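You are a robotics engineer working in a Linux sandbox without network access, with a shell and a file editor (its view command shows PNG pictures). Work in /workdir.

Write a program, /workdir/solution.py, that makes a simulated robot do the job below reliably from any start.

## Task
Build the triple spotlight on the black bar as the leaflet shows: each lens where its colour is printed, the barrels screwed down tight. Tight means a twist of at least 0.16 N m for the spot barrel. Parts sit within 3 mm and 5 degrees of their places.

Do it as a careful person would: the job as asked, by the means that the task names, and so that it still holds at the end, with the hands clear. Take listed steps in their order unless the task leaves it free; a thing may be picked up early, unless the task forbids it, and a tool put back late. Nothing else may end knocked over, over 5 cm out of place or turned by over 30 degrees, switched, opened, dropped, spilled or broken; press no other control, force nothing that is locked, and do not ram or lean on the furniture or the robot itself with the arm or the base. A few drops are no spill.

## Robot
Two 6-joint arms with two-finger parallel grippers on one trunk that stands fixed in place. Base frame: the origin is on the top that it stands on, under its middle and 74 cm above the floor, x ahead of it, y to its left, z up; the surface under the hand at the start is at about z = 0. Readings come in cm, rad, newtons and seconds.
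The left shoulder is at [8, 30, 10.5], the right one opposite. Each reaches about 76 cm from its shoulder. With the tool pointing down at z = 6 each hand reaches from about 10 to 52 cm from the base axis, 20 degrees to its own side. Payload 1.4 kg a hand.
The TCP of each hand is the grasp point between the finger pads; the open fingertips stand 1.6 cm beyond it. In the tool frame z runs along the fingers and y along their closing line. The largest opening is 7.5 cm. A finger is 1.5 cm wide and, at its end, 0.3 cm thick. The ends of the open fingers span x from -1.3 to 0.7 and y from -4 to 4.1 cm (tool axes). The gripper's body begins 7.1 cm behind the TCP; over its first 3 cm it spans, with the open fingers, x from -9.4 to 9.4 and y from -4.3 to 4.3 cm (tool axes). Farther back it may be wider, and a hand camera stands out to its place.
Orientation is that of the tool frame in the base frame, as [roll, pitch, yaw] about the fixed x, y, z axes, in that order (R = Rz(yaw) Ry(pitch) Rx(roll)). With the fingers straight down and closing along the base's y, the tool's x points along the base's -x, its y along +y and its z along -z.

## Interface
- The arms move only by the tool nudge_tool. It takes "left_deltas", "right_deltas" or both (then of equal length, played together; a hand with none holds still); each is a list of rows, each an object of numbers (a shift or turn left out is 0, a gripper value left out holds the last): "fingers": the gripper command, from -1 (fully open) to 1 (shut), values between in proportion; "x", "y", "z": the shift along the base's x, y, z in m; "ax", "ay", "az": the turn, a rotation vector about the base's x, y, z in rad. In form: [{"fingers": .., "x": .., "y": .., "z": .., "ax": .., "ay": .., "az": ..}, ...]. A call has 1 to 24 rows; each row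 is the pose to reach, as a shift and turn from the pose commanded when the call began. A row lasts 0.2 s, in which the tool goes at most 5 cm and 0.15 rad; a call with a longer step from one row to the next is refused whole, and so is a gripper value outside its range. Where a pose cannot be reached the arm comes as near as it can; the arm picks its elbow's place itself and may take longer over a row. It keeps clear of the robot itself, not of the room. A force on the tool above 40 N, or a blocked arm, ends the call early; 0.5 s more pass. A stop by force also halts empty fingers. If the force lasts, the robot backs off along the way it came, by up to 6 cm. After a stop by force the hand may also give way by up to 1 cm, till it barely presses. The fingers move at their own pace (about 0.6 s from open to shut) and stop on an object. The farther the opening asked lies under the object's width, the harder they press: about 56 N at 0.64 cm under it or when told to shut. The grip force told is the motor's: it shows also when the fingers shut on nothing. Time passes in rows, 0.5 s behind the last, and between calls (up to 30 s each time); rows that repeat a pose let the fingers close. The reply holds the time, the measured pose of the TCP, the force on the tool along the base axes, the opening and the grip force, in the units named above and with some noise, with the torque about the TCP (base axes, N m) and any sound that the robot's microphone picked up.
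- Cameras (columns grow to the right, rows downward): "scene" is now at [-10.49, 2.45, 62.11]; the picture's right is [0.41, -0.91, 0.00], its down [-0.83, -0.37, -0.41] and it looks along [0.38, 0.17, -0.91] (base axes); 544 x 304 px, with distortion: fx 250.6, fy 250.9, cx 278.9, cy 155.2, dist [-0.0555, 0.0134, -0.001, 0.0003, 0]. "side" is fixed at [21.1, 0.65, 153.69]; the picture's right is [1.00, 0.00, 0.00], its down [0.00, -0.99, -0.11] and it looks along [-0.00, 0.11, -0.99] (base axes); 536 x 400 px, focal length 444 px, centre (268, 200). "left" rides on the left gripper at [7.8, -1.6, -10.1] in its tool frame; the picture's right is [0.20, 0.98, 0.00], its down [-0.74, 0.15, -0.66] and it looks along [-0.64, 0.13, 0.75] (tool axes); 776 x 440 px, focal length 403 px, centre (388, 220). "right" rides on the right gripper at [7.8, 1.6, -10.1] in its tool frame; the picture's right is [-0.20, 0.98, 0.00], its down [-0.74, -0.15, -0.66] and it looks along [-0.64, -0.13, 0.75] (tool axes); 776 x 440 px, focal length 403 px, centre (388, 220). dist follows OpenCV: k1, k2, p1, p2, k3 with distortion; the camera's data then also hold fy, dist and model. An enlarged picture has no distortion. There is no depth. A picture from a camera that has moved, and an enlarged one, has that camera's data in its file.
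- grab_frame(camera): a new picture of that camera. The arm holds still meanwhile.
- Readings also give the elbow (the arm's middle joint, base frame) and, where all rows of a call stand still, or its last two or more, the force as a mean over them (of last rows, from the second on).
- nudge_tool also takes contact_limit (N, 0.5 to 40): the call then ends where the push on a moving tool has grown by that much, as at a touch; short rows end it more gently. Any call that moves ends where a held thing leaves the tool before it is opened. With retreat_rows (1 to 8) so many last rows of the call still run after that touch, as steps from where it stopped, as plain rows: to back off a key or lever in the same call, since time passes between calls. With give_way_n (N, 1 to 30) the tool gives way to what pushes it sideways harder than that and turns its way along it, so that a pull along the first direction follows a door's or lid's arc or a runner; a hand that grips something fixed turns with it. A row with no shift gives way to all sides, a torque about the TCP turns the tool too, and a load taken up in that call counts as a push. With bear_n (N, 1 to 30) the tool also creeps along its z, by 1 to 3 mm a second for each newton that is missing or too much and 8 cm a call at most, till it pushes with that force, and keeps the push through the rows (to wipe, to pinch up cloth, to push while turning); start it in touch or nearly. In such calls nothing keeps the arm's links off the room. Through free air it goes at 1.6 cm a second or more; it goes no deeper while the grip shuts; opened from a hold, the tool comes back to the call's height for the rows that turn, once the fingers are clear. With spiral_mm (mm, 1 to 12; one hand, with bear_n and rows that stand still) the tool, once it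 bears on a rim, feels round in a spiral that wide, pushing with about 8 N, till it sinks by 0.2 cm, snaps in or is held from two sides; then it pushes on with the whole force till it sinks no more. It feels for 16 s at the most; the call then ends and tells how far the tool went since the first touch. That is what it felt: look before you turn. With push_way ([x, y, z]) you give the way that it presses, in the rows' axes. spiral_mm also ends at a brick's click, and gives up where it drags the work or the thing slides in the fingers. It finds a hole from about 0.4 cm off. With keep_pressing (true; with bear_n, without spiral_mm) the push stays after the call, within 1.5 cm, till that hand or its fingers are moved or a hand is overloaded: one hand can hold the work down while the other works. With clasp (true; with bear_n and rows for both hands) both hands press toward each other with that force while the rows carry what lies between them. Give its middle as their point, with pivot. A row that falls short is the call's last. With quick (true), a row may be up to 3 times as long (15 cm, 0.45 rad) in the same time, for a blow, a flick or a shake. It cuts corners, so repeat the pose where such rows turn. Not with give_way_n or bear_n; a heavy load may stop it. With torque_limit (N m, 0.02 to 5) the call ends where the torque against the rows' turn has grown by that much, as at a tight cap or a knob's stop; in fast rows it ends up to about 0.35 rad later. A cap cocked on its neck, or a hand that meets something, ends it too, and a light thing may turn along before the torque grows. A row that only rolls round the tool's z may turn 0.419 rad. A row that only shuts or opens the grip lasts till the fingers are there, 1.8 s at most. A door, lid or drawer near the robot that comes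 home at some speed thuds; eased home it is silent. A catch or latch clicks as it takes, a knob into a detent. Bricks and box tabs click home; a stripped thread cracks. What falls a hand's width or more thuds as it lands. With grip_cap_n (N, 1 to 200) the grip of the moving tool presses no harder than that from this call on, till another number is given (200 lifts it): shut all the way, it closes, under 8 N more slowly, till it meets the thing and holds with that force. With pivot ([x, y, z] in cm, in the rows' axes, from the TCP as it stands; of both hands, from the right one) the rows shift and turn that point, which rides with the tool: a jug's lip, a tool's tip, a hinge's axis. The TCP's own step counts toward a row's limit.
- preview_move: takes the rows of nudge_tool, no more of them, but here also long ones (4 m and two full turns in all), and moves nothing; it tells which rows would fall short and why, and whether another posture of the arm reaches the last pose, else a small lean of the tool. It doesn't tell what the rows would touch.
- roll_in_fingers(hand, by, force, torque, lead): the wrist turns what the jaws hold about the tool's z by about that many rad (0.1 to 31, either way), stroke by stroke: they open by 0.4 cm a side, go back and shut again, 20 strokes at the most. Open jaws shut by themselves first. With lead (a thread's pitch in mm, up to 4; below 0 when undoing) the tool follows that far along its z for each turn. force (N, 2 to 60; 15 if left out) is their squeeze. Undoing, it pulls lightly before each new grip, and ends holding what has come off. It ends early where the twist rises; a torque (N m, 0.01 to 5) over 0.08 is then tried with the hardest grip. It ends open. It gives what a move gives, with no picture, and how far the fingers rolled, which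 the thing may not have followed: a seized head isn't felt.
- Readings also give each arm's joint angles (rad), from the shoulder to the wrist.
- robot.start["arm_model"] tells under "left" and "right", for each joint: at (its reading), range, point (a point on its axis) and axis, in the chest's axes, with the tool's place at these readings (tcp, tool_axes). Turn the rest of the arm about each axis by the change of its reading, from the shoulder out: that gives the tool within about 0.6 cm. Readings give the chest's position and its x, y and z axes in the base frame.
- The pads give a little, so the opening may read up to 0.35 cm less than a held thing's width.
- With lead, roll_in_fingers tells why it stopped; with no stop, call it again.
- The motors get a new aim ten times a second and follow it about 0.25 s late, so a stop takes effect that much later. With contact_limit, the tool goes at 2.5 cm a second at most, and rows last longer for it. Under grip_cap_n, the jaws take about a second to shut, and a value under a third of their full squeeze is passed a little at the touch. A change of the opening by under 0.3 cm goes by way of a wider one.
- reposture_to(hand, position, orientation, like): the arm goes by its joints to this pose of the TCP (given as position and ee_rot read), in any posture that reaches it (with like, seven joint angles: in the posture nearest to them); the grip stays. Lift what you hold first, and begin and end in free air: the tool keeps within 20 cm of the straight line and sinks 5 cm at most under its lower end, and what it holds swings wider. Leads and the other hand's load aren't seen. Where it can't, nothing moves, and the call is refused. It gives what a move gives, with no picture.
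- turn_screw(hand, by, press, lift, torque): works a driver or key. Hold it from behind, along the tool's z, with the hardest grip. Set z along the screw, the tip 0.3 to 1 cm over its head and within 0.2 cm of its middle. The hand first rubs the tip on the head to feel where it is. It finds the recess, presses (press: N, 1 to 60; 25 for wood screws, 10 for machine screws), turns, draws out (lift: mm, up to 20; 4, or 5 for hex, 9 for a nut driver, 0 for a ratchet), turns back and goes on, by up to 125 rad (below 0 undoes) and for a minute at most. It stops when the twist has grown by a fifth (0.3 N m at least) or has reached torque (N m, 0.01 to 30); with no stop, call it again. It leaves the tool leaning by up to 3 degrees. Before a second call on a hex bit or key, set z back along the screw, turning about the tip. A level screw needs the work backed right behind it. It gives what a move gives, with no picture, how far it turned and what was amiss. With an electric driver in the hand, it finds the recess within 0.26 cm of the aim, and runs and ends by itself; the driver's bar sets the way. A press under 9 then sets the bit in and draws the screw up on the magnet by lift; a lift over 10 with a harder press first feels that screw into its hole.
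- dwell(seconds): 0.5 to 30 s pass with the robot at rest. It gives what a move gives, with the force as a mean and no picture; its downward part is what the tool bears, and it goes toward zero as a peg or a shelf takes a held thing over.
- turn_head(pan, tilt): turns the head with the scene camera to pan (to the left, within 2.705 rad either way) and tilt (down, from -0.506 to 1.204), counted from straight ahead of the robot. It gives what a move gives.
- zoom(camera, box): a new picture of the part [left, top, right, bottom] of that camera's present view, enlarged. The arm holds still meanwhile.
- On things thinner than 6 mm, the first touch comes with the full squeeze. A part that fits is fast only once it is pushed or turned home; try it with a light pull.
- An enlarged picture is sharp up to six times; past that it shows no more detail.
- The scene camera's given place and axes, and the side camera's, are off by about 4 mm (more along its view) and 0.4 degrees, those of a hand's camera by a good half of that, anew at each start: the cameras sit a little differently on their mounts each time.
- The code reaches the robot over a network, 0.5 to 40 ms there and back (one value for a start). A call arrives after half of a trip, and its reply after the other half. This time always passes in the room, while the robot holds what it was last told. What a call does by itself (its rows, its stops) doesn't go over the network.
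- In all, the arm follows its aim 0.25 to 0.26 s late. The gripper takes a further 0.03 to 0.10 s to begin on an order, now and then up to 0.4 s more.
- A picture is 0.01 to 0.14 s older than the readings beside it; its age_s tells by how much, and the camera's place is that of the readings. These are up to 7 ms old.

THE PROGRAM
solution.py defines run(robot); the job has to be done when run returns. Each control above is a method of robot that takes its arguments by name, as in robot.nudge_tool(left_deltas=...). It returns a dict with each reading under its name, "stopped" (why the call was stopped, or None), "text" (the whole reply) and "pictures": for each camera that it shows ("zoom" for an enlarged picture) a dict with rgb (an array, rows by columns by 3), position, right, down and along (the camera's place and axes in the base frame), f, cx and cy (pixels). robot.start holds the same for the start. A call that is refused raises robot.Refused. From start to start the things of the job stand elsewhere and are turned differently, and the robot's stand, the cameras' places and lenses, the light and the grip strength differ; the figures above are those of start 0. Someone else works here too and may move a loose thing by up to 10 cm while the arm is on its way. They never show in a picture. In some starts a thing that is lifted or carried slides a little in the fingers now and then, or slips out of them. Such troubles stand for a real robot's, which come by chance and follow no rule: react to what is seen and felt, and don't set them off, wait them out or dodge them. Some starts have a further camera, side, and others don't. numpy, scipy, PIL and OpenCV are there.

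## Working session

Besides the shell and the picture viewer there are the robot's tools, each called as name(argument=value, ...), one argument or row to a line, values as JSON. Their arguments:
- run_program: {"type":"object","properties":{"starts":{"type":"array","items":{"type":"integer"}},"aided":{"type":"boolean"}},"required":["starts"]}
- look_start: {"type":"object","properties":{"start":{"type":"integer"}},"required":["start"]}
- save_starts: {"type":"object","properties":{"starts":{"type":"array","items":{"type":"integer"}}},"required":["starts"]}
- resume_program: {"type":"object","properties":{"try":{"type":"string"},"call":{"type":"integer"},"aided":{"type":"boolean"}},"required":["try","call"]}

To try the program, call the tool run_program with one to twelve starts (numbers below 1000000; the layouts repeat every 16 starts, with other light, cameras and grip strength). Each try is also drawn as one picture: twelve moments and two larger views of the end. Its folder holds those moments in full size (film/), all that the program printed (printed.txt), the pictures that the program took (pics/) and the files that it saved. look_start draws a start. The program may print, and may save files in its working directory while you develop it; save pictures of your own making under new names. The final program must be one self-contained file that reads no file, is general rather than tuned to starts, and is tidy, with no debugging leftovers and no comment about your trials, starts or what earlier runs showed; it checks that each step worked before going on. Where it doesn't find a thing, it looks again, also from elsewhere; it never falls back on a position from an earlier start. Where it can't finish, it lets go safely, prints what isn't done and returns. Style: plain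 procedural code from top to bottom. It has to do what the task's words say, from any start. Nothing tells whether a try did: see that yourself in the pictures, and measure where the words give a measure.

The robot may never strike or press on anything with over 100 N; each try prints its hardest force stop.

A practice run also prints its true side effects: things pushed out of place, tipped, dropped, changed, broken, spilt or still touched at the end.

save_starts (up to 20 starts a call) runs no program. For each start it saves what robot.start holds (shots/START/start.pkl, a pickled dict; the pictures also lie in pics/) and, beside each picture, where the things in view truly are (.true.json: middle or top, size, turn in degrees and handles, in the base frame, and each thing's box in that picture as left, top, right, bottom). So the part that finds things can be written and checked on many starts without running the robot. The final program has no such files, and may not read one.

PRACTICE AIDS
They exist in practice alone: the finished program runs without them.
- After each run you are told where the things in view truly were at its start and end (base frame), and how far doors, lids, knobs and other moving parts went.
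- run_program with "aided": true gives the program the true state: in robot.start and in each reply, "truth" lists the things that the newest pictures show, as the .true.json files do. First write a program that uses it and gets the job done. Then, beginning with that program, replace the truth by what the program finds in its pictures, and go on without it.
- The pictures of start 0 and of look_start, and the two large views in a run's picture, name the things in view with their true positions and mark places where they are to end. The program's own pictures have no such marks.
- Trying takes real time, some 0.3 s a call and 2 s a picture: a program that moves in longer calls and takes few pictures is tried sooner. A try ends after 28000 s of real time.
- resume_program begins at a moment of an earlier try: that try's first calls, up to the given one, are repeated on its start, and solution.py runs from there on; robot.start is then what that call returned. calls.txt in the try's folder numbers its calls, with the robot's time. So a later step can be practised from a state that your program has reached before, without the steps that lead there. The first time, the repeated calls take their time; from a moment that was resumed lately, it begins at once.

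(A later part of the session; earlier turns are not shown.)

run_program(
  starts=[79,80,81,82,83,84,85,86,87,90,91,93],
  aided=true,
)

```text
start 79: the program ran to its end; ended at 1032 s after 615 calls; force stops 2, the hardest at 40 N; side effects: none; picture: runs/025_start79/film.png
truly, at the start (base frame, cm): ceiling bar middle [32.0, -8.4, 1.7], turned -89.0 degrees; heat sink middle [29.4, 27.4, 1.8], turned -66.0 degrees; led module middle [38.6, 20.4, 0.6], turned 11.0 degrees; reflector cup middle [38.0, 32.7, 1.2], turned -120.0 degrees; amber lens middle [15.8, -47.6, 0.6], turned 144.0 degrees; heat sink middle [12.9, -0.5, 1.8], turned -128.0 degrees; led module middle [47.0, -4.7, 0.6], turned -74.0 degrees; white lens middle [19.5, -24.2, 0.6], turned -80.0 degrees; heat sink middle [47.3, 29.8, 1.8], turned -165.0 degrees; led module middle [27.9, 13.4, 0.6], turned 141.0 degrees; reflector cup middle [47.2, 41.2, 1.2], turned 157.0 degrees; blue lens middle [43.7, -22.9, 0.6], turned 123.0 degrees; spot barrel middle [32.3, -30.7, 3.5], turned 54.0 degrees; spot barrel middle [12.4, -15.3, 3.5], turned 1.0 degrees; spot barrel middle [42.2, -13.2, 3.5], turned 85.0 degrees; supply carton middle [64.5, 39.5, 4.5], turned -93.0 degrees
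truly, at the end (base frame, cm): ceiling bar middle [32.0, -8.4, 1.7], turned -89.0 degrees; heat sink middle [31.8, 1.7, 4.2], turned -89.0 degrees; led module middle [32.1, -8.4, 5.8], turned -89.0 degrees; reflector cup middle [32.1, -8.4, 7.1], turned 141.0 degrees; amber lens middle [15.8, -47.6, 0.6], turned 144.0 degrees; heat sink middle [32.2, -18.3, 4.2], turned -88.0 degrees; led module middle [32.2, -18.3, 5.8], turned 91.0 degrees; reflector cup middle [31.7, 1.8, 7.1], turned -48.0 degrees; white lens middle [19.5, -24.2, 0.6], turned -80.0 degrees; heat sink middle [32.0, -8.4, 4.2], turned 91.0 degrees; led module middle [31.7, 1.7, 5.8], turned 91.0 degrees; reflector cup middle [22.1, 40.5, 1.2], turned -136.0 degrees; blue lens middle [43.7, -22.9, 0.6], turned 123.0 degrees; spot barrel middle [32.3, -30.7, 3.5], turned 54.0 degrees; spot barrel middle [12.4, -15.3, 3.5], turned 1.0 degrees; spot barrel middle [42.2, -13.2, 3.5], turned 85.0 degrees
Looking again, as a cup was lost from sight.
Looking again, as a sighting does not fit the left arm's readings.
Looking again, as a cup does not get down to the table.
Looking again, as a cup does not get down to the table.
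Looking again, as a cup does not get down to the table.
Looking again, as the left hand is held up short of its place.
Looking again, as the left arm was stopped: stopped in row 1 (left hand): the force on the tool passed its limit at 40 N (the readings are from after the stop); the commanded pose is now the measured one.
Looking again, as the left arm was stopped: stopped in row 8 (left hand): the force on the tool passed its limit at 40 N (the readings are from after the stop); the commanded pose is now the measured one.
Not done: cup at seat 1, lens at seat 1, lens at seat 2, lens at seat 3, barrel at seat 1, barrel at seat 2, barrel at seat 3, tightening at seat 1, tightening at seat 2, tightening at seat 3

start 80: the program ran to its end; ended at 1515 s after 955 calls; force stops 0; side effects: none; picture: runs/025_start80/film.png
truly, at the start (base frame, cm): ceiling bar middle [19.3, 4.7, 1.7], turned -72.0 degrees; heat sink middle [21.3, 26.6, 1.8], turned 123.0 degrees; led module middle [38.0, 10.1, 0.6], turned 9.0 degrees; reflector cup middle [16.0, 60.3, 1.2], turned 44.0 degrees; amber lens middle [33.3, 2.7, 0.6], turned 124.0 degrees; heat sink middle [15.4, 44.1, 1.8], turned 149.0 degrees; led module middle [38.4, 33.1, 0.6], turned 156.0 degrees; reflector cup middle [32.0, 58.9, 1.2], turned 44.0 degrees; white lens middle [33.1, -32.8, 0.6], turned 10.0 degrees; heat sink middle [32.2, 48.1, 1.8], turned -61.0 degrees; led module middle [46.6, 54.0, 0.6], turned 130.0 degrees; reflector cup middle [40.0, 23.6, 1.2], turned 110.0 degrees; blue lens middle [39.0, -18.4, 0.6], turned -171.0 degrees; spot barrel middle [4.8, -12.8, 3.5], turned -66.0 degrees; spot barrel middle [16.8, -20.5, 3.5], turned -125.0 degrees; spot barrel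 middle [43.1, -2.9, 3.5], turned -85.0 degrees
truly, at the end (base frame, cm): ceiling bar middle [19.6, 4.9, 1.7], turned -74.0 degrees; heat sink middle [22.3, -4.7, 4.2], turned 106.0 degrees; led module middle [22.2, -4.7, 5.8], turned -74.0 degrees; reflector cup middle [19.6, 4.9, 7.1], turned -92.0 degrees; amber lens middle [16.8, 14.5, 8.4], turned 137.0 degrees; heat sink middle [16.8, 14.5, 4.2], turned 106.0 degrees; led module middle [16.8, 14.6, 5.8], turned 106.0 degrees; reflector cup middle [16.8, 14.5, 7.1], turned -17.0 degrees; white lens middle [19.6, 4.9, 8.4], turned 68.0 degrees; heat sink middle [19.5, 4.9, 4.2], turned 106.0 degrees; led module middle [19.6, 4.9, 5.8], turned -74.0 degrees; reflector cup middle [22.3, -4.7, 7.1], turned -27.0 degrees; blue lens middle [22.2, -4.8, 8.4], turned -149.0 degrees; spot barrel middle [19.6, 4.9, 5.9], turned 91.0 degrees; spot barrel middle [16.8, -20.5, 3.5], turned -125.0 degrees; spot barrel middle [16.8, 14.5, 5.9], turned -57.0 degrees
Looking again, as a sink was lost from sight.
Looking again, as a sink is no longer where it was.
Looking again, as the right arm was stopped: stopped in row 15 (right hand): the arm was blocked (forearm on something outside); the commanded pose is now the measured one.
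Looking again, as the right arm was stopped: stopped in row 10 (right hand): the arm was blocked (forearm on something outside); the commanded pose is now the measured one.
Looking again, as a place is out of the right arm's reach.
Looking again, as a place is out of the right arm's reach.
Looking again, as a place is out of the right arm's reach.
Looking again, as a place is out of the right arm's reach.
Looking again, as a place is out of the right arm's reach.
Looking again, as a place is out of the right arm's reach.
Looking again, as a place is out of the right arm's reach.
Looking again, as a place is out of the right arm's reach.
Not done: barrel at seat 1, tightening at seat 1

start 81: the program ran to its end; ended at 1531 s after 817 calls; force stops 0; side effects: none; picture: runs/025_start81/film.png
truly, at the start (base frame, cm): ceiling bar middle [26.9, -1.8, 1.7], turned -92.0 degrees; heat sink middle [39.0, 4.7, 1.8], turned -116.0 degrees; led module middle [45.0, 37.8, 0.6], turned -84.0 degrees; reflector cup middle [37.6, -11.0, 1.2], turned 57.0 degrees; amber lens middle [35.5, -49.4, 0.6], turned 76.0 degrees; heat sink middle [50.0, 16.0, 1.8], turned 132.0 degrees; led module middle [17.6, 18.9, 0.6], turned 16.0 degrees; reflector cup middle [35.8, 42.3, 1.2], turned -127.0 degrees; white lens middle [15.2, -38.7, 0.6], turned 10.0 degrees; heat sink middle [23.4, 33.8, 1.8], turned -26.0 degrees; led module middle [16.8, -3.7, 0.6], turned 50.0 degrees; reflector cup middle [34.1, 25.6, 1.2], turned 116.0 degrees; blue lens middle [35.2, -24.4, 0.6], turned 4.0 degrees; spot barrel middle [48.6, -55.5, 3.5], turned -153.0 degrees; spot barrel middle [5.7, -51.2, 3.5], turned -179.0 degrees; spot barrel middle [37.1, -38.3,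 3.5], turned 122.0 degrees
truly, at the end (base frame, cm): ceiling bar middle [26.9, -1.8, 1.7], turned -92.0 degrees; heat sink middle [26.5, -11.8, 4.2], turned -92.0 degrees; led module middle [26.8, -1.8, 5.8], turned -92.0 degrees; reflector cup middle [26.5, -11.8, 7.1], turned 56.0 degrees; amber lens middle [27.2, 8.0, 8.4], turned 175.0 degrees; heat sink middle [27.3, 8.2, 4.2], turned -92.0 degrees; led module middle [27.2, 8.1, 5.8], turned 88.0 degrees; reflector cup middle [26.8, -1.9, 7.1], turned -125.0 degrees; white lens middle [26.9, -1.9, 8.4], turned 154.0 degrees; heat sink middle [26.9, -1.8, 4.2], turned 89.0 degrees; led module middle [26.5, -11.9, 5.8], turned 87.0 degrees; reflector cup middle [27.2, 8.1, 7.1], turned 96.0 degrees; blue lens middle [26.5, -11.8, 8.4], turned 28.0 degrees; spot barrel middle [27.3, 8.2, 5.9], turned -64.0 degrees; spot barrel middle [26.9, -1.8, 5.9], turned -66.0 degrees; spot barrel middle [26.5, -11.8, 5.9], turned 159.0 degrees
Looking again, as a sink was lost from sight.
The spotlight is built and its barrels are tight.

start 82: the program ran to its end; ended at 1239 s after 754 calls; force stops 0; side effects: none; picture: runs/025_start82/film.png
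truly, at the start (base frame, cm): ceiling bar middle [38.9, 0.9, 1.7], turned 67.0 degrees; heat sink middle [25.1, 34.8, 1.8], turned 173.0 degrees; led module middle [46.4, 41.6, 0.6], turned 156.0 degrees; reflector cup middle [34.5, 47.2, 1.2], turned 93.0 degrees; amber lens middle [29.7, -25.5, 0.6], turned 163.0 degrees; heat sink middle [17.9, 34.4, 1.8], turned 153.0 degrees; led module middle [35.0, 39.6, 0.6], turned -14.0 degrees; reflector cup middle [34.7, 25.2, 1.2], turned -96.0 degrees; white lens middle [21.5, -24.6, 0.6], turned 24.0 degrees; heat sink middle [26.1, 43.4, 1.8], turned -49.0 degrees; led module middle [17.1, 16.7, 0.6], turned -167.0 degrees; reflector cup middle [43.5, 22.8, 1.2], turned 164.0 degrees; blue lens middle [45.2, -23.4, 0.6], turned 59.0 degrees; spot barrel middle [41.3, -31.1, 3.5], turned 173.0 degrees; spot barrel middle [14.9, -12.3, 3.5], turned 96.0 degrees; spot barrel middle [47.1, -47.6, 3.5], turned -21.0 degrees
truly, at the end (base frame, cm): ceiling bar middle [38.9, 0.9, 1.7], turned 67.0 degrees; heat sink middle [42.7, 10.0, 4.2], turned -113.0 degrees; led module middle [38.9, 1.0, 5.8], turned 67.0 degrees; reflector cup middle [42.9, 10.1, 7.1], turned 146.0 degrees; amber lens middle [34.8, -8.4, 8.4], turned 56.0 degrees; heat sink middle [35.0, -8.4, 4.2], turned -113.0 degrees; led module middle [42.8, 10.1, 5.8], turned 67.0 degrees; reflector cup middle [38.8, 1.0, 7.1], turned -126.0 degrees; white lens middle [38.8, 1.1, 8.4], turned -119.0 degrees; heat sink middle [38.9, 0.9, 4.2], turned 67.0 degrees; led module middle [34.9, -8.4, 5.8], turned -113.0 degrees; reflector cup middle [34.9, -8.4, 7.1], turned 127.0 degrees; blue lens middle [43.0, 10.1, 8.4], turned -166.0 degrees; spot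 barrel middle [20.6, -0.6, 3.5], turned 113.0 degrees; spot barrel middle [21.9, -16.7, 3.5], turned 164.0 degrees; spot barrel middle [47.1, -47.6, 3.5], turned -21.0 degrees
Looking again, as a lens was lost from sight.
Looking again, as a place is out of the right arm's reach.
Looking again, as a place is out of the right arm's reach.
Looking again, as a place is out of the right arm's reach.
Looking again, as a place is out of the right arm's reach.
Looking again, as a place is out of the right arm's reach.
Looking again, as a place is out of the right arm's reach.
Looking again, as a place is out of the right arm's reach.
Not done: barrel at seat 1, barrel at seat 2, barrel at seat 3, tightening at seat 1, tightening at seat 2, tightening at seat 3

start 83: the program ran to its end; ended at 1544 s after 799 calls; force stops 0; side effects: none; picture: runs/025_start83/film.png
truly, at the start (base frame, cm): ceiling bar middle [31.8, -17.9, 1.7], turned -89.0 degrees; heat sink middle [6.5, -13.0, 1.8], turned -29.0 degrees; led module middle [24.5, 8.3, 0.6], turned 17.0 degrees; reflector cup middle [41.0, 29.8, 1.2], turned 169.0 degrees; amber lens middle [48.1, -49.0, 0.6], turned 98.0 degrees; heat sink middle [40.8, 7.0, 1.8], turned 167.0 degrees; led module middle [42.7, -11.9, 0.6], turned 92.0 degrees; reflector cup middle [51.6, 13.9, 1.2], turned -32.0 degrees; heat sink middle [15.3, -4.2, 1.8], turned -92.0 degrees; led module middle [36.1, 13.8, 0.6], turned -61.0 degrees; reflector cup middle [29.5, 25.7, 1.2], turned -28.0 degrees; blue lens middle [41.1, -32.6, 0.6], turned 67.0 degrees; spot barrel middle [14.7, -16.7, 3.5], turned 77.0 degrees; spot barrel middle [13.1, -51.0, 3.5], turned -15.0 degrees; spot barrel middle [42.0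, -22.2, 3.5], turned 15.0 degrees; leaflet middle [60.2, -18.8, 13.3], turned -96.0 degrees
truly, at the end (base frame, cm): ceiling bar middle [31.9, -18.0, 1.7], turned -89.0 degrees; heat sink middle [32.0, -27.9, 4.2], turned -89.0 degrees; led module middle [31.9, -27.9, 5.8], turned -89.0 degrees; reflector cup middle [31.8, -27.9, 7.1], turned 43.0 degrees; amber lens middle [31.5, -8.1, 8.4], turned 142.0 degrees; heat sink middle [31.7, -8.0, 4.2], turned 91.0 degrees; led module middle [31.8, -18.1, 5.8], turned 91.0 degrees; reflector cup middle [31.6, -8.1, 7.1], turned -53.0 degrees; white lens middle [31.9, -18.0, 8.4], turned 126.0 degrees; heat sink middle [31.8, -18.0, 4.2], turned -89.0 degrees; led module middle [31.6, -8.0, 5.8], turned 91.0 degrees; reflector cup middle [31.8, -18.0, 7.1], turned -141.0 degrees; blue lens middle [31.9, -27.9, 8.4], turned 180.0 degrees; spot barrel middle [31.9, -18.0, 5.9], turned 57.0 degrees; spot barrel middle [31.7, -8.0, 5.9], turned 71.0 degrees; spot barrel middle [32.0, -28.0, 5.9], turned -71.0 degrees
Looking again, as the fingers do not get to a lens.
The spotlight is built and its barrels are tight.

start 84: the program ran to its end; ended at 1191 s after 613 calls; force stops 0; side effects: sp barrel2 is still touched; picture: runs/025_start84/film.png
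truly, at the start (base frame, cm): ceiling bar middle [33.8, -17.4, 1.7], turned -93.0 degrees; heat sink middle [43.1, 11.0, 1.8], turned 95.0 degrees; led module middle [22.8, -2.5, 0.6], turned 17.0 degrees; reflector cup middle [20.1, -13.8, 1.2], turned -3.0 degrees; amber lens middle [34.7, -45.6, 0.6], turned -158.0 degrees; heat sink middle [49.8, 16.7, 1.8], turned -77.0 degrees; led module middle [5.4, 15.0, 0.6], turned 12.0 degrees; reflector cup middle [33.6, 22.3, 1.2], turned -114.0 degrees; white lens middle [52.2, -46.3, 0.6], turned 67.0 degrees; heat sink middle [35.8, 13.4, 1.8], turned 14.0 degrees; led module middle [41.1, 2.7, 0.6], turned -54.0 degrees; reflector cup middle [14.3, 13.7, 1.2], turned -157.0 degrees; blue lens middle [12.5, -16.5, 0.6], turned 86.0 degrees; spot barrel middle [45.7, -13.5, 3.5], turned 94.0 degrees; spot barrel middle [29.9, -58.6, 3.5], turned -1.0 degrees; spot barrel middle [44.5, -33.5, 3.5], turned -17.0 degrees
truly, at the end (base frame, cm): ceiling bar middle [33.7, -17.4, 1.7], turned -94.0 degrees; heat sink middle [33.7, -17.3, 4.2], turned -94.0 degrees; led module middle [33.0, -27.3, 5.8], turned -94.0 degrees; reflector cup middle [33.0, -27.3, 7.1], turned -55.0 degrees; amber lens middle [34.4, -7.3, 8.4], turned -166.0 degrees; heat sink middle [34.4, -7.3, 4.2], turned -94.0 degrees; led module middle [34.4, -7.3, 5.8], turned -95.0 degrees; reflector cup middle [34.4, -7.3, 7.1], turned 96.0 degrees; white lens middle [33.6, -17.4, 8.4], turned 136.0 degrees; heat sink middle [33.1, -27.3, 4.2], turned -94.0 degrees; led module middle [33.6, -17.3, 5.8], turned -94.0 degrees; reflector cup middle [33.7, -17.3, 7.1], turned -143.0 degrees; blue lens middle [32.9, -27.3, 8.4], turned 86.0 degrees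; spot barrel middle [45.7, -13.5, 3.5], turned 94.0 degrees; spot barrel middle [33.1, -27.4, 5.9], turned 55.0 degrees; spot barrel middle [44.5, -33.7, 16.6], turned -16.0 degrees
Looking again, as the fingers do not get to a lens.
Looking again, as a place is out of the right arm's reach.
Looking again, as a place is out of the right arm's reach.
Looking again, as a place is out of the right arm's reach.
Looking again, as a place is out of the right arm's reach.
Looking again, as a place is out of the right arm's reach.
Looking again, as a place is out of the right arm's reach.
Looking again, as a place is out of the right arm's reach.
The hands could not be cleared, as a place is out of the right arm's reach.
Not done: barrel at seat 2, barrel at seat 3, tightening at seat 2, tightening at seat 3

start 85: the program ran to its end; ended at 1588 s after 822 calls; force stops 0; side effects: none; picture: runs/025_start85/film.png
truly, at the start (base frame, cm): ceiling bar middle [31.0, -16.5, 1.7], turned -91.0 degrees; heat sink middle [41.6, -11.3, 1.8], turned -74.0 degrees; led module middle [45.4, -3.0, 0.6], turned -77.0 degrees; reflector cup middle [34.2, 11.7, 1.2], turned 152.0 degrees; amber lens middle [42.4, -28.2, 0.6], turned -45.0 degrees; heat sink middle [39.9, 23.4, 1.8], turned 8.0 degrees; led module middle [22.2, 4.1, 0.6], turned 103.0 degrees; reflector cup middle [13.1, -8.3, 1.2], turned 93.0 degrees; white lens middle [37.0, -39.2, 0.6], turned 144.0 degrees; heat sink middle [50.9, 16.4, 1.8], turned -23.0 degrees; led module middle [29.5, 3.0, 0.6], turned 11.0 degrees; reflector cup middle [30.4, 25.1, 1.2], turned -30.0 degrees; blue lens middle [24.3, -65.9, 0.6], turned -162.0 degrees; spot barrel middle [46.5, -43.1, 3.5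], turned -155.0 degrees; spot barrel middle [35.7, -59.4, 3.5], turned 96.0 degrees; spot barrel middle [21.0, -40.3, 3.5], turned -104.0 degrees
truly, at the end (base frame, cm): ceiling bar middle [31.0, -16.6, 1.7], turned -92.0 degrees; heat sink middle [31.0, -16.6, 4.2], turned -92.0 degrees; led module middle [30.7, -26.6, 5.8], turned -92.0 degrees; reflector cup middle [30.6, -26.5, 7.1], turned -74.0 degrees; amber lens middle [31.3, -6.7, 8.4], turned 173.0 degrees; heat sink middle [30.7, -26.6, 4.2], turned -92.0 degrees; led module middle [30.9, -16.6, 5.8], turned 88.0 degrees; reflector cup middle [30.9, -16.6, 7.1], turned 43.0 degrees; white lens middle [30.9, -16.6, 8.4], turned -66.0 degrees; heat sink middle [31.3, -6.6, 4.2], turned -92.0 degrees; led module middle [31.3, -6.6, 5.8], turned -92.0 degrees; reflector cup middle [31.3, -6.7, 7.1], turned 171.0 degrees; blue lens middle [30.5, -26.5, 8.4], turned -132.0 degrees; spot barrel middle [30.7, -26.6, 5.9], turned -132.0 degrees; spot barrel middle [31.3, -6.6, 5.9], turned 171.0 degrees; spot barrel middle [31.0, -16.6, 5.9], turned -31.0 degrees
Looking again, as the fingers do not get to a cup.
The spotlight is built and its barrels are tight.

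start 86: the program ran to its end; ended at 564 s after 320 calls; force stops 0; side effects: none; picture: runs/025_start86/film.png
truly, at the start (base frame, cm): ceiling bar middle [31.5, -6.5, 1.7], turned -90.0 degrees; heat sink middle [47.9, 29.6, 1.8], turned -146.0 degrees; led module middle [19.2, -13.1, 0.6], turned 128.0 degrees; reflector cup middle [25.3, 44.0, 1.2], turned 74.0 degrees; amber lens middle [16.9, -22.1, 0.6], turned 2.0 degrees; heat sink middle [19.6, -3.9, 1.8], turned 161.0 degrees; led module middle [42.4, 1.0, 0.6], turned 0.0 degrees; reflector cup middle [27.8, 17.8, 1.2], turned -165.0 degrees; white lens middle [39.5, -40.6, 0.6], turned -40.0 degrees; heat sink middle [28.1, 25.4, 1.8], turned 160.0 degrees; led module middle [14.3, 15.2, 0.6], turned 17.0 degrees; reflector cup middle [16.6, 27.6, 1.2], turned -133.0 degrees; blue lens middle [30.1, -40.1, 0.6], turned -145.0 degrees; spot barrel middle [41.7, -9.9, 3.5], turned -107.0 degrees; spot barrel middle [32.3, -30.0, 3.5], turned -27.0 degrees; spot barrel middle [40.7, -27.4, 3.5], turned 1.0 degrees
truly, at the end (base frame, cm): ceiling bar middle [31.5, -6.5, 1.7], turned -90.0 degrees; heat sink middle [31.5, -6.5, 4.2], turned 90.0 degrees; led module middle [31.4, -16.5, 5.8], turned 90.0 degrees; reflector cup middle [31.5, -6.3, 7.1], turned -98.0 degrees; amber lens middle [16.9, -22.1, 0.6], turned 2.0 degrees; heat sink middle [31.5, -16.5, 4.2], turned 90.0 degrees; led module middle [31.5, -6.4, 5.8], turned 90.0 degrees; reflector cup middle [31.5, 3.6, 7.1], turned 67.0 degrees; white lens middle [39.5, -40.6, 0.6], turned -40.0 degrees; heat sink middle [31.5, 3.5, 4.2], turned 90.0 degrees; led module middle [31.5, 3.6, 5.8], turned 90.0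 degrees; reflector cup middle [16.6, 27.6, 1.2], turned -133.0 degrees; blue lens middle [30.1, -40.1, 0.6], turned -145.0 degrees; spot barrel middle [41.7, -9.9, 3.5], turned -107.0 degrees; spot barrel middle [32.3, -30.0, 3.5], turned -27.0 degrees; spot barrel middle [40.7, -27.4, 3.5], turned 1.0 degrees
Looking again, as the left arm was stopped: a pose was out of reach.
Looking again, as the left arm was stopped: a pose was out of reach.
Looking again, as the left arm was stopped: a pose was out of reach.
Looking again, as the left arm was stopped: a pose was out of reach.
Looking again, as the left arm was stopped: a pose was out of reach.
Looking again, as the left arm was stopped: a pose was out of reach.
Looking again, as the left arm was stopped: a pose was out of reach.
The hands could not be cleared, as the left arm was stopped: a pose was out of reach.
Not done: cup at seat 1, lens at seat 1, lens at seat 2, lens at seat 3, barrel at seat 1, barrel at seat 2, barrel at seat 3, tightening at seat 1, tightening at seat 2, tightening at seat 3

start 87: the program ran to its end; ended at 1969 s after 1025 calls; force stops 0; side effects: none; picture: runs/025_start87/film.png
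truly, at the start (base frame, cm): ceiling bar middle [36.9, -1.4, 1.7], turned -105.0 degrees; heat sink middle [21.6, 52.1, 1.8], turned -162.0 degrees; led module middle [19.0, 17.1, 0.6], turned 42.0 degrees; reflector cup middle [41.9, 27.8, 1.2], turned 135.0 degrees; amber lens middle [20.1, -22.9, 0.6], turned 85.0 degrees; heat sink middle [21.6, 42.9, 1.8], turned -163.0 degrees; led module middle [40.5, 50.6, 0.6], turned 140.0 degrees; reflector cup middle [37.8, 41.6, 1.2], turned -93.0 degrees; white lens middle [36.7, -39.1, 0.6], turned 98.0 degrees; heat sink middle [26.6, 34.1, 1.8], turned 137.0 degrees; led module middle [46.6, 38.9, 0.6], turned -139.0 degrees; reflector cup middle [23.7, 24.2, 1.2], turned 1.0 degrees; blue lens middle [46.8, -32.1, 0.6], turned 79.0 degrees; spot barrel middle [21.5, 6.5, 3.5], turned -12.0 degrees; spot barrel middle [33.2, -30.1, 3.5], turned -131.0 degrees; spot barrel middle [21.8, -44.4, 3.5], turned 0.0 degrees
truly, at the end (base frame, cm): ceiling bar middle [36.9, -1.3, 1.7], turned -105.0 degrees; heat sink middle [34.3, -11.0, 4.2], turned -105.0 degrees; led module middle [34.4, -11.0, 5.8], turned 75.0 degrees; reflector cup middle [36.9, -1.2, 7.1], turned -27.0 degrees; amber lens middle [39.2, 8.2, 8.4], turned -43.0 degrees; heat sink middle [39.4, 8.4, 4.2], turned 75.0 degrees; led module middle [39.3, 8.3, 5.8], turned 75.0 degrees; reflector cup middle [34.4, -11.0, 7.1], turned -57.0 degrees; white lens middle [36.9, -1.1, 8.4], turned 140.0 degrees; heat sink middle [36.9, -1.3, 4.2], turned 75.0 degrees; led module middle [36.9, -1.3, 5.8], turned -104.0 degrees; reflector cup middle [39.3, 8.3, 7.1], turned -107.0 degrees; blue lens middle [34.4, -11.1, 8.4], turned -26.0 degrees; spot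 barrel middle [39.4, 8.4, 5.9], turned 11.0 degrees; spot barrel middle [36.9, -1.3, 5.9], turned -137.0 degrees; spot barrel middle [34.3, -10.9, 5.9], turned 83.0 degrees
Looking again, as a sighting does not fit the left arm's readings.
Looking again, as the left hand is held up short of its place.
Looking again, as a lens was lost from sight.
Looking again, as the fingers do not get to a lens.
The spotlight is built and its barrels are tight.

start 90: the program ran to its end; ended at 1562 s after 836 calls; force stops 0; side effects: none; picture: runs/025_start90/film.png
truly, at the start (base frame, cm): ceiling bar middle [31.8, -4.7, 1.7], turned -92.0 degrees; heat sink middle [44.5, 38.1, 1.8], turned 170.0 degrees; led module middle [19.1, -5.1, 0.6], turned -11.0 degrees; reflector cup middle [37.1, 17.7, 1.2], turned -121.0 degrees; amber lens middle [31.6, -60.3, 0.6], turned 20.0 degrees; heat sink middle [53.7, 14.2, 1.8], turned 73.0 degrees; led module middle [9.4, 16.5, 0.6], turned -68.0 degrees; reflector cup middle [45.0, -3.3, 1.2], turned -80.0 degrees; white lens middle [16.1, -16.3, 0.6], turned 14.0 degrees; heat sink middle [50.6, 30.8, 1.8], turned -46.0 degrees; reflector cup middle [21.8, 27.8, 1.2], turned -132.0 degrees; blue lens middle [33.7, -38.2, 0.6], turned -63.0 degrees; spot barrel middle [43.8, -28.0, 3.5], turned -62.0 degrees; spot barrel middle [40.8, -58.4, 3.5], turned 1.0 degrees; spot barrel middle [42.3, -18.6, 3.5], turned -152.0 degrees; leaflet middle [60.7, -14.9, 13.3], turned -95.0 degrees
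truly, at the end (base frame, cm): ceiling bar middle [31.7, -4.7, 1.7], turned -93.0 degrees; heat sink middle [32.1, 5.3, 4.2], turned 87.0 degrees; led module middle [31.2, -14.8, 5.8], turned -93.0 degrees; reflector cup middle [31.5, -4.8, 7.1], turned -39.0 degrees; amber lens middle [32.1, 5.2, 8.4], turned 48.0 degrees; heat sink middle [31.2, -14.8, 4.2], turned 87.0 degrees; led module middle [31.6, -4.8, 5.8], turned -93.0 degrees; reflector cup middle [31.1, -14.8, 7.1], turned -140.0 degrees; white lens middle [31.4, -4.8, 8.4], turned -16.0 degrees; heat sink middle [31.6, -4.7, 4.2], turned 87.0 degrees; reflector cup middle [32.0, 5.2, 7.1], turned -73.0 degrees; blue lens middle [31.0, -14.9, 8.4], turned -18.0 degrees; spot barrel middle [32.1, 5.2, 5.9], turned -46.0 degrees; spot barrel middle [31.2, -14.7, 5.9], turned -11.0 degrees; spot barrel middle [31.7, -4.7, 5.9], turned -142.0 degrees; strip pack middle [21.5, 68.5, 0.8], turned 3.0 degrees
Looking again, as the left arm was stopped: a pose was out of reach.
Looking again, as the left arm was stopped: a pose was out of reach.
The spotlight is built and its barrels are tight.

start 91: the program ran to its end; ended at 922 s after 599 calls; force stops 0; side effects: none; picture: runs/025_start91/film.png
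truly, at the start (base frame, cm): ceiling bar middle [22.4, -11.0, 1.7], turned -83.0 degrees; heat sink middle [35.5, -0.7, 1.8], turned 163.0 degrees; led module middle [11.0, 12.1, 0.6], turned 126.0 degrees; reflector cup middle [10.3, 4.2, 1.2], turned 125.0 degrees; amber lens middle [0.9, -19.5, 0.6], turned 1.0 degrees; heat sink middle [-4.1, 22.2, 1.8], turned -32.0 degrees; led module middle [24.9, 43.4, 0.6], turned -116.0 degrees; reflector cup middle [31.5, 11.9, 1.2], turned -84.0 degrees; white lens middle [25.5, -52.9, 0.6], turned 24.0 degrees; heat sink middle [26.9, 34.4, 1.8], turned -130.0 degrees; led module middle [28.5, 24.2, 0.6], turned 96.0 degrees; reflector cup middle [22.7, 17.2, 1.2], turned 36.0 degrees; blue lens middle [36.3, -15.7, 0.6], turned 91.0 degrees; spot barrel middle [35.1, -28.3, 3.5], turned 31.0 degrees; spot barrel middle [41.6, -48.4, 3.5], turned 31.0 degrees; spot barrel middle [8.7, -44.8, 3.5], turned -135.0 degrees
truly, at the end (base frame, cm): ceiling bar middle [22.4, -11.0, 1.7], turned -83.0 degrees; heat sink middle [23.7, -20.9, 4.2], turned 98.0 degrees; led module middle [23.6, -20.9, 5.8], turned 98.0 degrees; reflector cup middle [23.5, -20.9, 7.1], turned 73.0 degrees; amber lens middle [0.9, -19.5, 0.6], turned 1.0 degrees; heat sink middle [21.1, -1.1, 4.2], turned 97.0 degrees; led module middle [22.4, -11.0, 5.8], turned 98.0 degrees; reflector cup middle [22.4, -11.1, 7.1], turned 40.0 degrees; white lens middle [22.3, -11.0, 8.4], turned 107.0 degrees; heat sink middle [22.3, -11.0, 4.2], turned -83.0 degrees; led module middle [21.2, -1.0, 5.8], turned 97.0 degrees; reflector cup middle [21.2, -1.0, 7.1], turned 84.0 degrees; blue lens middle [23.5, -20.9, 8.4], turned 10.0 degrees; spot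 barrel middle [35.1, -28.3, 3.5], turned 31.0 degrees; spot barrel middle [41.6, -48.4, 3.5], turned 31.0 degrees; spot barrel middle [8.7, -44.8, 3.5], turned -135.0 degrees
Looking again, as a place is out of the left arm's reach.
Looking again, as a place is out of the right arm's reach.
Looking again, as a place is out of the right arm's reach.
Looking again, as a place is out of the right arm's reach.
Looking again, as a place is out of the right arm's reach.
Looking again, as a place is out of the right arm's reach.
Looking again, as a place is out of the right arm's reach.
Looking again, as a place is out of the right arm's reach.
Not done: lens at seat 3, barrel at seat 1, barrel at seat 2, barrel at seat 3, tightening at seat 1, tightening at seat 2, tightening at seat 3

start 93: the program ran to its end; ended at 1030 s after 656 calls; force stops 0; side effects: sp lens0 is still touched; picture: runs/025_start93/film.png
truly, at the start (base frame, cm): ceiling bar middle [33.6, -18.8, 1.7], turned -90.0 degrees; heat sink middle [32.4, 15.2, 1.8], turned 96.0 degrees; led module middle [43.1, -7.5, 0.6], turned -139.0 degrees; reflector cup middle [17.6, 23.8, 1.2], turned 13.0 degrees; amber lens middle [14.7, -34.3, 0.6], turned -80.0 degrees; heat sink middle [38.9, 5.3, 1.8], turned 22.0 degrees; led module middle [22.1, -12.4, 0.6], turned -109.0 degrees; reflector cup middle [23.1, -3.5, 1.2], turned -87.0 degrees; white lens middle [24.2, -55.3, 0.6], turned -115.0 degrees; heat sink middle [12.5, 8.7, 1.8], turned 82.0 degrees; led module middle [51.7, 13.3, 0.6], turned -2.0 degrees; reflector cup middle [32.8, 23.3, 1.2], turned 28.0 degrees; blue lens middle [37.7, -56.9, 0.6], turned -100.0 degrees; spot barrel middle [35.4, -42.6, 3.5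], turned 51.0 degrees; spot barrel middle [15.2, -49.5, 3.5], turned -87.0 degrees; spot barrel middle [43.6, -25.6, 3.5], turned -91.0 degrees
truly, at the end (base frame, cm): ceiling bar middle [33.6, -18.8, 1.7], turned -90.0 degrees; heat sink middle [33.6, -8.8, 4.2], turned -90.0 degrees; led module middle [33.6, -28.8, 5.8], turned 90.0 degrees; reflector cup middle [33.6, -8.8, 7.1], turned 54.0 degrees; amber lens middle [16.1, -46.2, 15.3], turned -112.0 degrees; heat sink middle [33.6, -28.8, 4.2], turned -90.0 degrees; led module middle [33.5, -18.8, 5.8], turned -89.0 degrees; reflector cup middle [33.5, -28.7, 7.1], turned -168.0 degrees; white lens middle [33.5, -18.8, 8.4], turned -40.0 degrees; heat sink middle [33.6, -18.8, 4.2], turned 91.0 degrees; led module middle [33.6, -8.9, 5.8], turned -89.0 degrees; reflector cup middle [33.5, -18.9, 7.1], turned -9.0 degrees; blue lens middle [33.5, -28.8, 8.4], turned -55.0 degrees; spot barrel middle [35.4, -42.6, 3.5], turned 51.0 degrees; spot barrel middle [15.2, -49.5, 3.5], turned -87.0 degrees; spot barrel middle [43.6, -25.6, 3.5], turned -91.0 degrees
Looking again, as a cup was lost from sight.
Looking again, as the fingers do not get to a cup.
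Looking again, as a place is out of the right arm's reach.
Looking again, as a place is out of the right arm's reach.
Looking again, as a place is out of the right arm's reach.
Looking again, as a place is out of the right arm's reach.
Looking again, as a place is out of the right arm's reach.
Looking again, as a place is out of the right arm's reach.
Looking again, as a place is out of the right arm's reach.
The hands could not be cleared, as a place is out of the right arm's reach.
Not done: lens at seat 3, barrel at seat 1, barrel at seat 2, barrel at seat 3, tightening at seat 1, tightening at seat 2, tightening at seat 3
```

```bash
cd /workdir; for s in 80 82 84 91 93 86 90; do echo "=== $s"; grep -n -B3 -m2 -E "out of (the|reach)" runs/025_start$s/trace.txt | cut -c1-330; done
```

```text
=== 80
387- 639   sight_part True [barrel 0.88] change [-0.8 -0.7 -0.   0.  -0.  -0. ] bias [ 0.2  2.7 -2.4 -2.7]
388- 639  approach right ('barrel', None) at [ 17.  -20.3] seat 0 spot None cost 1.5 tilt 0.2 head 2.49->6.94  t=1113 real=2295
389- 641   send left {} F [1.0, 1.2, 1.5] M [0.02, -0.01, 0.04]  ['hardest press of base, trunk or arm so far: 78 N', 'stops so far: 2']
390: 641   !! approach a place is out of the right arm's reach []
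--
529- 783   sight_part True [barrel 0.94] change [-1.1  0.  -0.  -0.   0.  -0. ] bias [ 0.   2.1 -2.6 -1.3]
530- 783  approach right ('barrel', None) at [ 16.7 -20.4] seat 0 spot None cost 1.8 tilt -0.2 head 0.65->3.14  t=1379 real=2874
531- 785   send left {} F [0.3, -2.0, -2.8] M [0.04, 0.0, 0.02]  ['hardest press of base, trunk or arm so far: 78 N', 'stops so far: 2']
532: 785   !! approach a place is out of the right arm's reach []
=== 82
233- 432   grip True 5.52
234- 433  mount 
235- 433   vantage [-0.  50.   0.1]
236: 433   !! mount a place is out of the right arm's reach []
--
252- 481   grip True 5.53
253- 482  mount 
254- 482   vantage [-0.  50.   0.1]
255: 482   !! mount a place is out of the right arm's reach []
=== 84
22-  65   measure [sink 0.98,bar 0.69] rel [-0.1  0.1  7.8 -0.4  0.3 -0. ] inhand [-0.  -0.   0.  -0.   0.  -0.1] bar [0.1 0. ] bias [ 0.9  1.8  0.8 -7.3]
23-  67   send left {'bear_n': 8, 'spiral_mm': 3, 'push_way': [0, 0, -1]} F [1.1, -2.7, 13.4] M [0.27, -0.03, 0.07]  ['the left tool went since the first touch: [0.0, 0.0, -0.04]']
24-  68   measure [sink 0.97,bar 0.70] rel [ 2.   2.5 -1.9  1.6 -1.6 -0.6] inhand [-0.2  0.   0.1 -0.3  0.8 -0.2] bar [-0.6  1.2] bias [ 0.8  1.6  0.9 -6.9]
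25:  70   send left {} F [-0.2, -1.1, 0.0] M [-0.01, 0.0, -0.02] a pose was out of reach ["left hand out of reach, approached as far as the arm can: row 1 (row 1: the arm can't take that pose from this posture; short by 0.0 cm and 0.052 rad)"]
--
136- 248   measure [led 0.92,bar 0.82] rel [-0.6  1.1  2.   1.5 -1.4  0.3] inhand [-0.   0.1  0.5 -0.5 -0.1  0.2] bar [-0.1 -0.1] bias [ 0.5  2.6  1.3 -4.2]
137- 250   send left {'bear_n': 8, 'spiral_mm': 3, 'push_way': [0, 0, -1]} F [-2.4, -1.9, 12.6] M [0.27, 0.26, 0.02]  ['the left tool went since the first touch: [0.0, -0.03, 0.0]']
138- 251   measure [led 0.89,bar 0.75] rel [ 0.7  1.7  1.4  3.3 -1.2 -0.1] inhand [-0.1  0.1  0.2 -0.3 -0.1 -0. ] bar [1.  0.4] bias [ 0.4  3.   1.1 -5.2]
139: 253   send left {} F [0.3, 0.2, 0.7] M [0.01, -0.03, 0.0] a pose was out of reach ["left hand out of reach, approached as far as the arm can: row 1 (row 1: the arm can't take that pose from this posture; short by 0.0 cm and 0.052 rad)"]
=== 91
55- 120   sight_part True [sink 0.96] change [-1.4  0.3  0.   0.   0.  -0.2] bias [ 2.6 -0.4  1.4 -6.6]
56- 121   grip True 4.08
57- 122  mount 
58: 122   !! mount a place is out of the left arm's reach []
--
228- 424   measure [lens 0.95,bar 0.70] rel [-0.1 -0.9 -0.9 -0.1  0.1 -0.1] inhand [-0. -0.  0. -0.  0. -0.] bar [-0.2 -0.3] bias [ 0.7 -5.6  1.9 -3.7]
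229- 427   inspect [lens 0.95,bar 0.66] [-0.2 -0.9 -0.2 -0.5  0.3 -0.2] bias [ 0.6 -5.3  1.8 -3.3]
230- 428  approach right ('lens', 'amber') at [  0.8 -19.3] seat 2 spot None cost 10.7 tilt -0.5 head 2.49->3.01  t=780 real=1556
231: 428   !! approach a place is out of the right arm's reach []
=== 93
249- 487   sight_part True [lens 0.92] change [ 0.   0.   0.   0.   0.  -0.1] bias [-0.1  2.1  2.   2.8]
250- 488   grip True 4.26
251- 489  set_down 
252: 489   !! set_down a place is out of the right arm's reach []
--
254- 494  survey 
255- 517  survey [bar 0.81] ['blue', 'white', 'amber'] [ 338.5 -188.5   -0.     0.     0.    89.6] [('barrel', 35, -42), ('barrel', 43, -25), ('barrel', 15, -49)] {} [4, 4, 3]
256- 517  set_down 
257: 517   !! set_down a place is out of the right arm's reach []
=== 86
153- 273   measure [cup 0.93,bar 0.79] rel [-0.8 -1.5 -0.3  0.5  0.3  0. ] inhand [ 0.  -0.   0.  -0.  -0.1 -0. ] bar [-0.8  0.1] bias [-0.7 -0.4 -0.4 -1.2]
154- 276   inspect [cup 0.96,bar 0.77] [-0.3 -0.6 -0.7 -0.2 -1.   0.2] bias [-0.7 -0.  -0.4 -2.3]
155- 277  approach left ('cup', None) at [17.  27.5] seat 0 spot [12.  8.  0.] cost 4.6 tilt -0.65 head 6.02->6.54  t=509 real=1083
156: 279   send left {} F [-0.6, -0.6, 1.6] M [0.03, 0.0, 0.03] a pose was out of reach ["left hand out of reach, approached as far as the arm can: row 21 (row 21: the arm would meet the robot's body; short by 1.2 cm and 0.157 rad)"]
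157: 279   !! approach the left arm was stopped: a pose was out of reach []
=== 90
83- 171  approach True
84- 171  pick_up 
85- 173   sight_part True [led 0.94,led 0.97] change [ 0.6 -1.6  0.   0.  -0.   0. ] bias [ 0.2  3.8 -0.7  1.8]
86: 174   send left {} F [-0.4, 0.7, 0.7] M [0.05, -0.01, 0.03] a pose was out of reach ["left hand out of reach, approached as far as the arm can: row 3 (row 3: the arm would meet the robot's body; short by 0.9 cm and 0.035 rad)"]
87: 174   !! pick_up the left arm was stopped: a pose was out of reach []
```

```bash
cd /workdir && for s in 79 80 81 82 83 84 85 87 93; do echo "=== $s"; grep -B7 -E "!! pick_up" runs/025_start$s/trace.txt | cut -c1-250; done
```

```text
=== 79
 269   inspect [cup 0.96,bar 0.85] [-1.4  0.5  0.4  0.8 -0.   0.1] bias [ 2.6  8.6 -1.  -8.2]
 270  approach left ('cup', None) at [36.8 31.9] seat 1 spot None cost 0.3 tilt 0 head 0.00->3.27  t=493 real=1033
 273   sight_part True [cup 0.99] change [ 5.4 -1.6  0.   0.   0.   0. ] bias [ 2.   7.9 -1.  -3.4]
 273  approach True
 273  pick_up 
 275   sight_part False [cup 0.98,cup 0.02] change [ 0. -0.  0.  0.  0.  0.] bias [ 2.   7.9 -1.  -3.4]
 276   sight_part False [cup 0.05] change [ 0. -0.  0.  0.  0.  0.] bias [ 2.   7.9 -1.  -3.4]
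 276   !! pick_up a cup was lost from sight []
=== 80
  39  survey [bar 0.96] ['blue', 'white', 'amber'] [188.4  47.6   0.    0.    0.  107.4] [('barrel', 5, -13), ('barrel', 17, -20), ('barrel', 43, -3), ('lens', 33, -33), ('lens', 33, 3), ('lens', 39, -18), ('sink', 21, 27), ('led', 38, 10), ('led', 3
  39  approach left ('sink', None) at [32.1 48.4] seat 0 spot None cost 0.2 tilt 0 head 0.65->3.67  t=21 real=96
  42   sight_part True [sink 0.82] change [-5.1  3.4  0.   0.   0.   2. ] bias [-0.2  1.5  0.  -0.4]
  42  approach True
  42  pick_up 
  44   sight_part False [led 0.93,sink 0.01] change [ 0.  0.  0.  0. -0.  0.] bias [-0.2  1.5  0.  -0.4]
  45   sight_part False [sink 0.05] change [ 0.  0.  0.  0. -0.  0.] bias [-0.2  1.5  0.  -0.4]
  45   !! pick_up a sink was lost from sight []
=== 81
  44  survey [bar 0.97,barrel 0.51,lens 0.73] ['blue', 'white', 'amber'] [266.2 -21.4   0.    0.    0.   87.9] [('barrel', 37, -38), ('barrel', 5, -51), ('barrel', 48, -55), ('lens', 35, -25), ('led', 45, 37), ('led', 17, 18), ('sink', 23, 33), ('led
  44  approach left ('sink', None) at [23.4 33.3] seat 2 spot None cost 0.1 tilt 0 head 0.39->5.50  t=51 real=111
  48   sight_part True [sink 0.86] change [-1.7  4.7  0.  -0.   0.  -3.4] bias [-1.   1.3  0.  -0.4]
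  48  approach True
  48  pick_up 
  50   sight_part False [cup 0.83,cup 0.92,sink 0.04] change [-0.  0. -0.  0.  0.  0.] bias [-1.   1.3  0.  -0.4]
  51   sight_part False [sink 0.04] change [-0.  0. -0.  0.  0.  0.] bias [-1.   1.3  0.  -0.4]
  51   !! pick_up a sink was lost from sight []
=== 82
 276   inspect [cup 0.84,bar 0.70] [-0.8 -0.4  0.7 -0.2  0.2  0.1] bias [ 2.7  2.2 -1.7 -5.9]
 277  approach right ('lens', 'amber') at [ 29.5 -25.9] seat 0 spot None cost 0.2 tilt 0 head 6.15->11.65  t=491 real=1055
 282   sight_part True [lens 0.94] change [ 3.3  0.2  0.  -0.   0.  -0. ] bias [ 0.4  0.9  0.3 -0.9]
 282  approach True
 282  pick_up 
 284   sight_part False [barrel 0.90,lens 0.79,lens 0.04] change [ 0. -0. -0. -0.  0. -0.] bias [ 0.4  0.9  0.3 -0.9]
 285   sight_part False [lens 0.09] change [ 0. -0. -0. -0.  0. -0.] bias [ 0.4  0.9  0.3 -0.9]
 285   !! pick_up a lens was lost from sight []
=== 83
 378  approach True
 378  pick_up 
 380   sight_part True [lens 0.89,lens 0.99] change [ 0.5 -0.7  0.   0.  -0.  -0. ] bias [1.8 1.5 2.6 0.4]
 382   sight_part True [lens 0.99] change [-0.2 -0.3  0.  -0.  -0.  -0. ] bias [1.8 1.5 2.6 0.4]
 384   sight_part True [lens 0.99] change [-0.1  0.1  0.   0.   0.   0. ] bias [1.8 1.6 2.6 0.5]
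 386   sight_part True [lens 0.99] change [ 0.2  0.2  0.   0.  -0.   0. ] bias [1.9 1.6 2.6 0.3]
 388   sight_part True [lens 1.00] change [-0.1 -0.4  0.  -0.  -0.  -0. ] bias [1.8 1.6 2.6 0.5]
 388   !! pick_up the fingers do not get to a lens []
=== 84
 408  approach True
 408  pick_up 
 410   sight_part True [lens 0.84,lens 0.91] change [ 0.7  1.3 -0.   0.  -0.  -0. ] bias [ 0.4  2.4  1.4 -3.5]
 412   sight_part True [lens 0.95] change [ 0.2 -0.2 -0.   0.   0.   0. ] bias [ 0.4  2.4  1.4 -3.1]
 414   sight_part True [lens 0.93] change [-0.1 -0.2 -0.  -0.  -0.   0. ] bias [ 0.4  2.4  1.4 -2.7]
 416   sight_part True [lens 0.97] change [-0.1  0.2  0.   0.   0.  -0. ] bias [ 0.4  2.5  1.4 -3. ]
 418   sight_part True [lens 0.95] change [ 0.2 -0.1  0.  -0.   0.  -0. ] bias [ 0.4  2.5  1.4 -3.1]
 418   !! pick_up the fingers do not get to a lens []
=== 85
 308  approach True
 308  pick_up 
 311   sight_part True [cup 0.89,cup 0.89] change [-1.1  0.6  0.   0.   0.  -0. ] bias [-2.4 -0.6 -2.  -2.3]
 313   sight_part True [cup 0.88] change [-0.6  0.6  0.  -0.   0.   0. ] bias [-2.4 -0.7 -2.  -2.5]
 315   sight_part True [cup 0.91] change [ 0.2  0.1  0.   0.  -0.   0. ] bias [-2.5 -0.7 -2.  -2.6]
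 317   sight_part True [cup 0.94] change [ 0.3 -0.4 -0.   0.   0.  -0. ] bias [-2.4 -0.7 -2.  -2.5]
 319   sight_part True [cup 0.87] change [-0.5  0.3 -0.  -0.   0.  -0. ] bias [-2.5 -0.7 -2.  -2.7]
 319   !! pick_up the fingers do not get to a cup []
=== 87
 426   inspect [cup 0.95,bar 0.88] [ 0.5 -0.5  0.  -1.  -0.3  0.3] bias [ -0.8   5.2   1.8 -11.9]
 427  approach right ('lens', 'blue') at [ 46.8 -31.6] seat 0 spot None cost 0.3 tilt 0 head 5.24->8.64  t=745 real=1582
 432   sight_part True [lens 0.90] change [ 4.1 -2.6  0.  -0.  -0.  -0. ] bias [-1.2 -2.9 -0.   0.1]
 432  approach True
 432  pick_up 
 434   sight_part False [lens 0.81,lens 0.89,lens 0.05] change [-0. -0.  0.  0.  0.  0.] bias [-1.2 -2.9 -0.   0.1]
 435   sight_part False [lens 0.06] change [-0. -0.  0.  0.  0.  0.] bias [-1.2 -2.9 -0.   0.1]
 435   !! pick_up a lens was lost from sight []
--
 551  approach False
 551  pick_up 
 555   sight_part True [barrel 0.87,lens 0.91,lens 0.96] change [-0.9 -0.9  0.   0.   0.  -0. ] bias [ -0.5   7.1   1.9 -19.6]
 558   sight_part True [lens 0.98] change [ 0.2 -0.  -0.   0.   0.  -0. ] bias [ -0.5   7.1   1.9 -20.1]
 560   sight_part True [lens 0.98] change [ 0.1 -0.1  0.   0.   0.  -0. ] bias [ -0.5   7.2   1.9 -19.9]
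 562   sight_part True [lens 0.98] change [ 0.1  0.1 -0.  -0.  -0.   0. ] bias [ -0.5   7.2   1.9 -19.5]
 566   sight_part True [lens 0.98] change [ 0.  -0.2 -0.   0.   0.  -0. ] bias [ -0.5   7.2   1.9 -19.6]
 566   !! pick_up the fingers do not get to a lens []
=== 93
 228   inspect [led 0.87,bar 0.78] [ 1.4  1.8 -1.   0.7 -0.2 -0.4] bias [ 2.9  1.7 -3.2 -6.4]
 229  approach right ('cup', None) at [22.8 -3.4] seat 1 spot None cost 0.0 tilt 0 head 1.05->6.68  t=445 real=906
 235   sight_part True [cup 0.99] change [ 2.6 -3.1  0.  -0.  -0.  -0. ] bias [-1.8  2.9  1.8 -1.9]
 235  approach True
 235  pick_up 
 237   sight_part False [cup 0.98,cup 0.01] change [-0.  0.  0.  0.  0.  0.] bias [-1.8  2.9  1.8 -1.9]
 238   sight_part False [cup 0.10] change [-0.  0.  0.  0.  0.  0.] bias [-1.8  2.9  1.8 -1.9]
 238   !! pick_up a cup was lost from sight []
--
 353  approach True
 353  pick_up 
 355   sight_part True [cup 0.93,cup 0.98] change [-1.3  0.8  0.   0.  -0.   0. ] bias [-1.8  3.   1.6 -4.5]
 357   sight_part True [cup 0.97] change [-2.3  1.2  0.   0.   0.  -0. ] bias [-1.8  3.   1.6 -5. ]
 359   sight_part True [cup 0.97] change [ 0.1 -0.6  0.   0.  -0.   0. ] bias [-1.8  2.9  1.6 -4.2]
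 361   sight_part True [cup 0.97] change [ 0.1  0.9 -0.  -0.   0.  -0. ] bias [-1.8  2.9  1.6 -5. ]
 363   sight_part True [cup 0.97] change [ 0.  -0.3 -0.   0.  -0.   0. ] bias [-1.8  2.9  1.6 -5. ]
 363   !! pick_up the fingers do not get to a cup []
```

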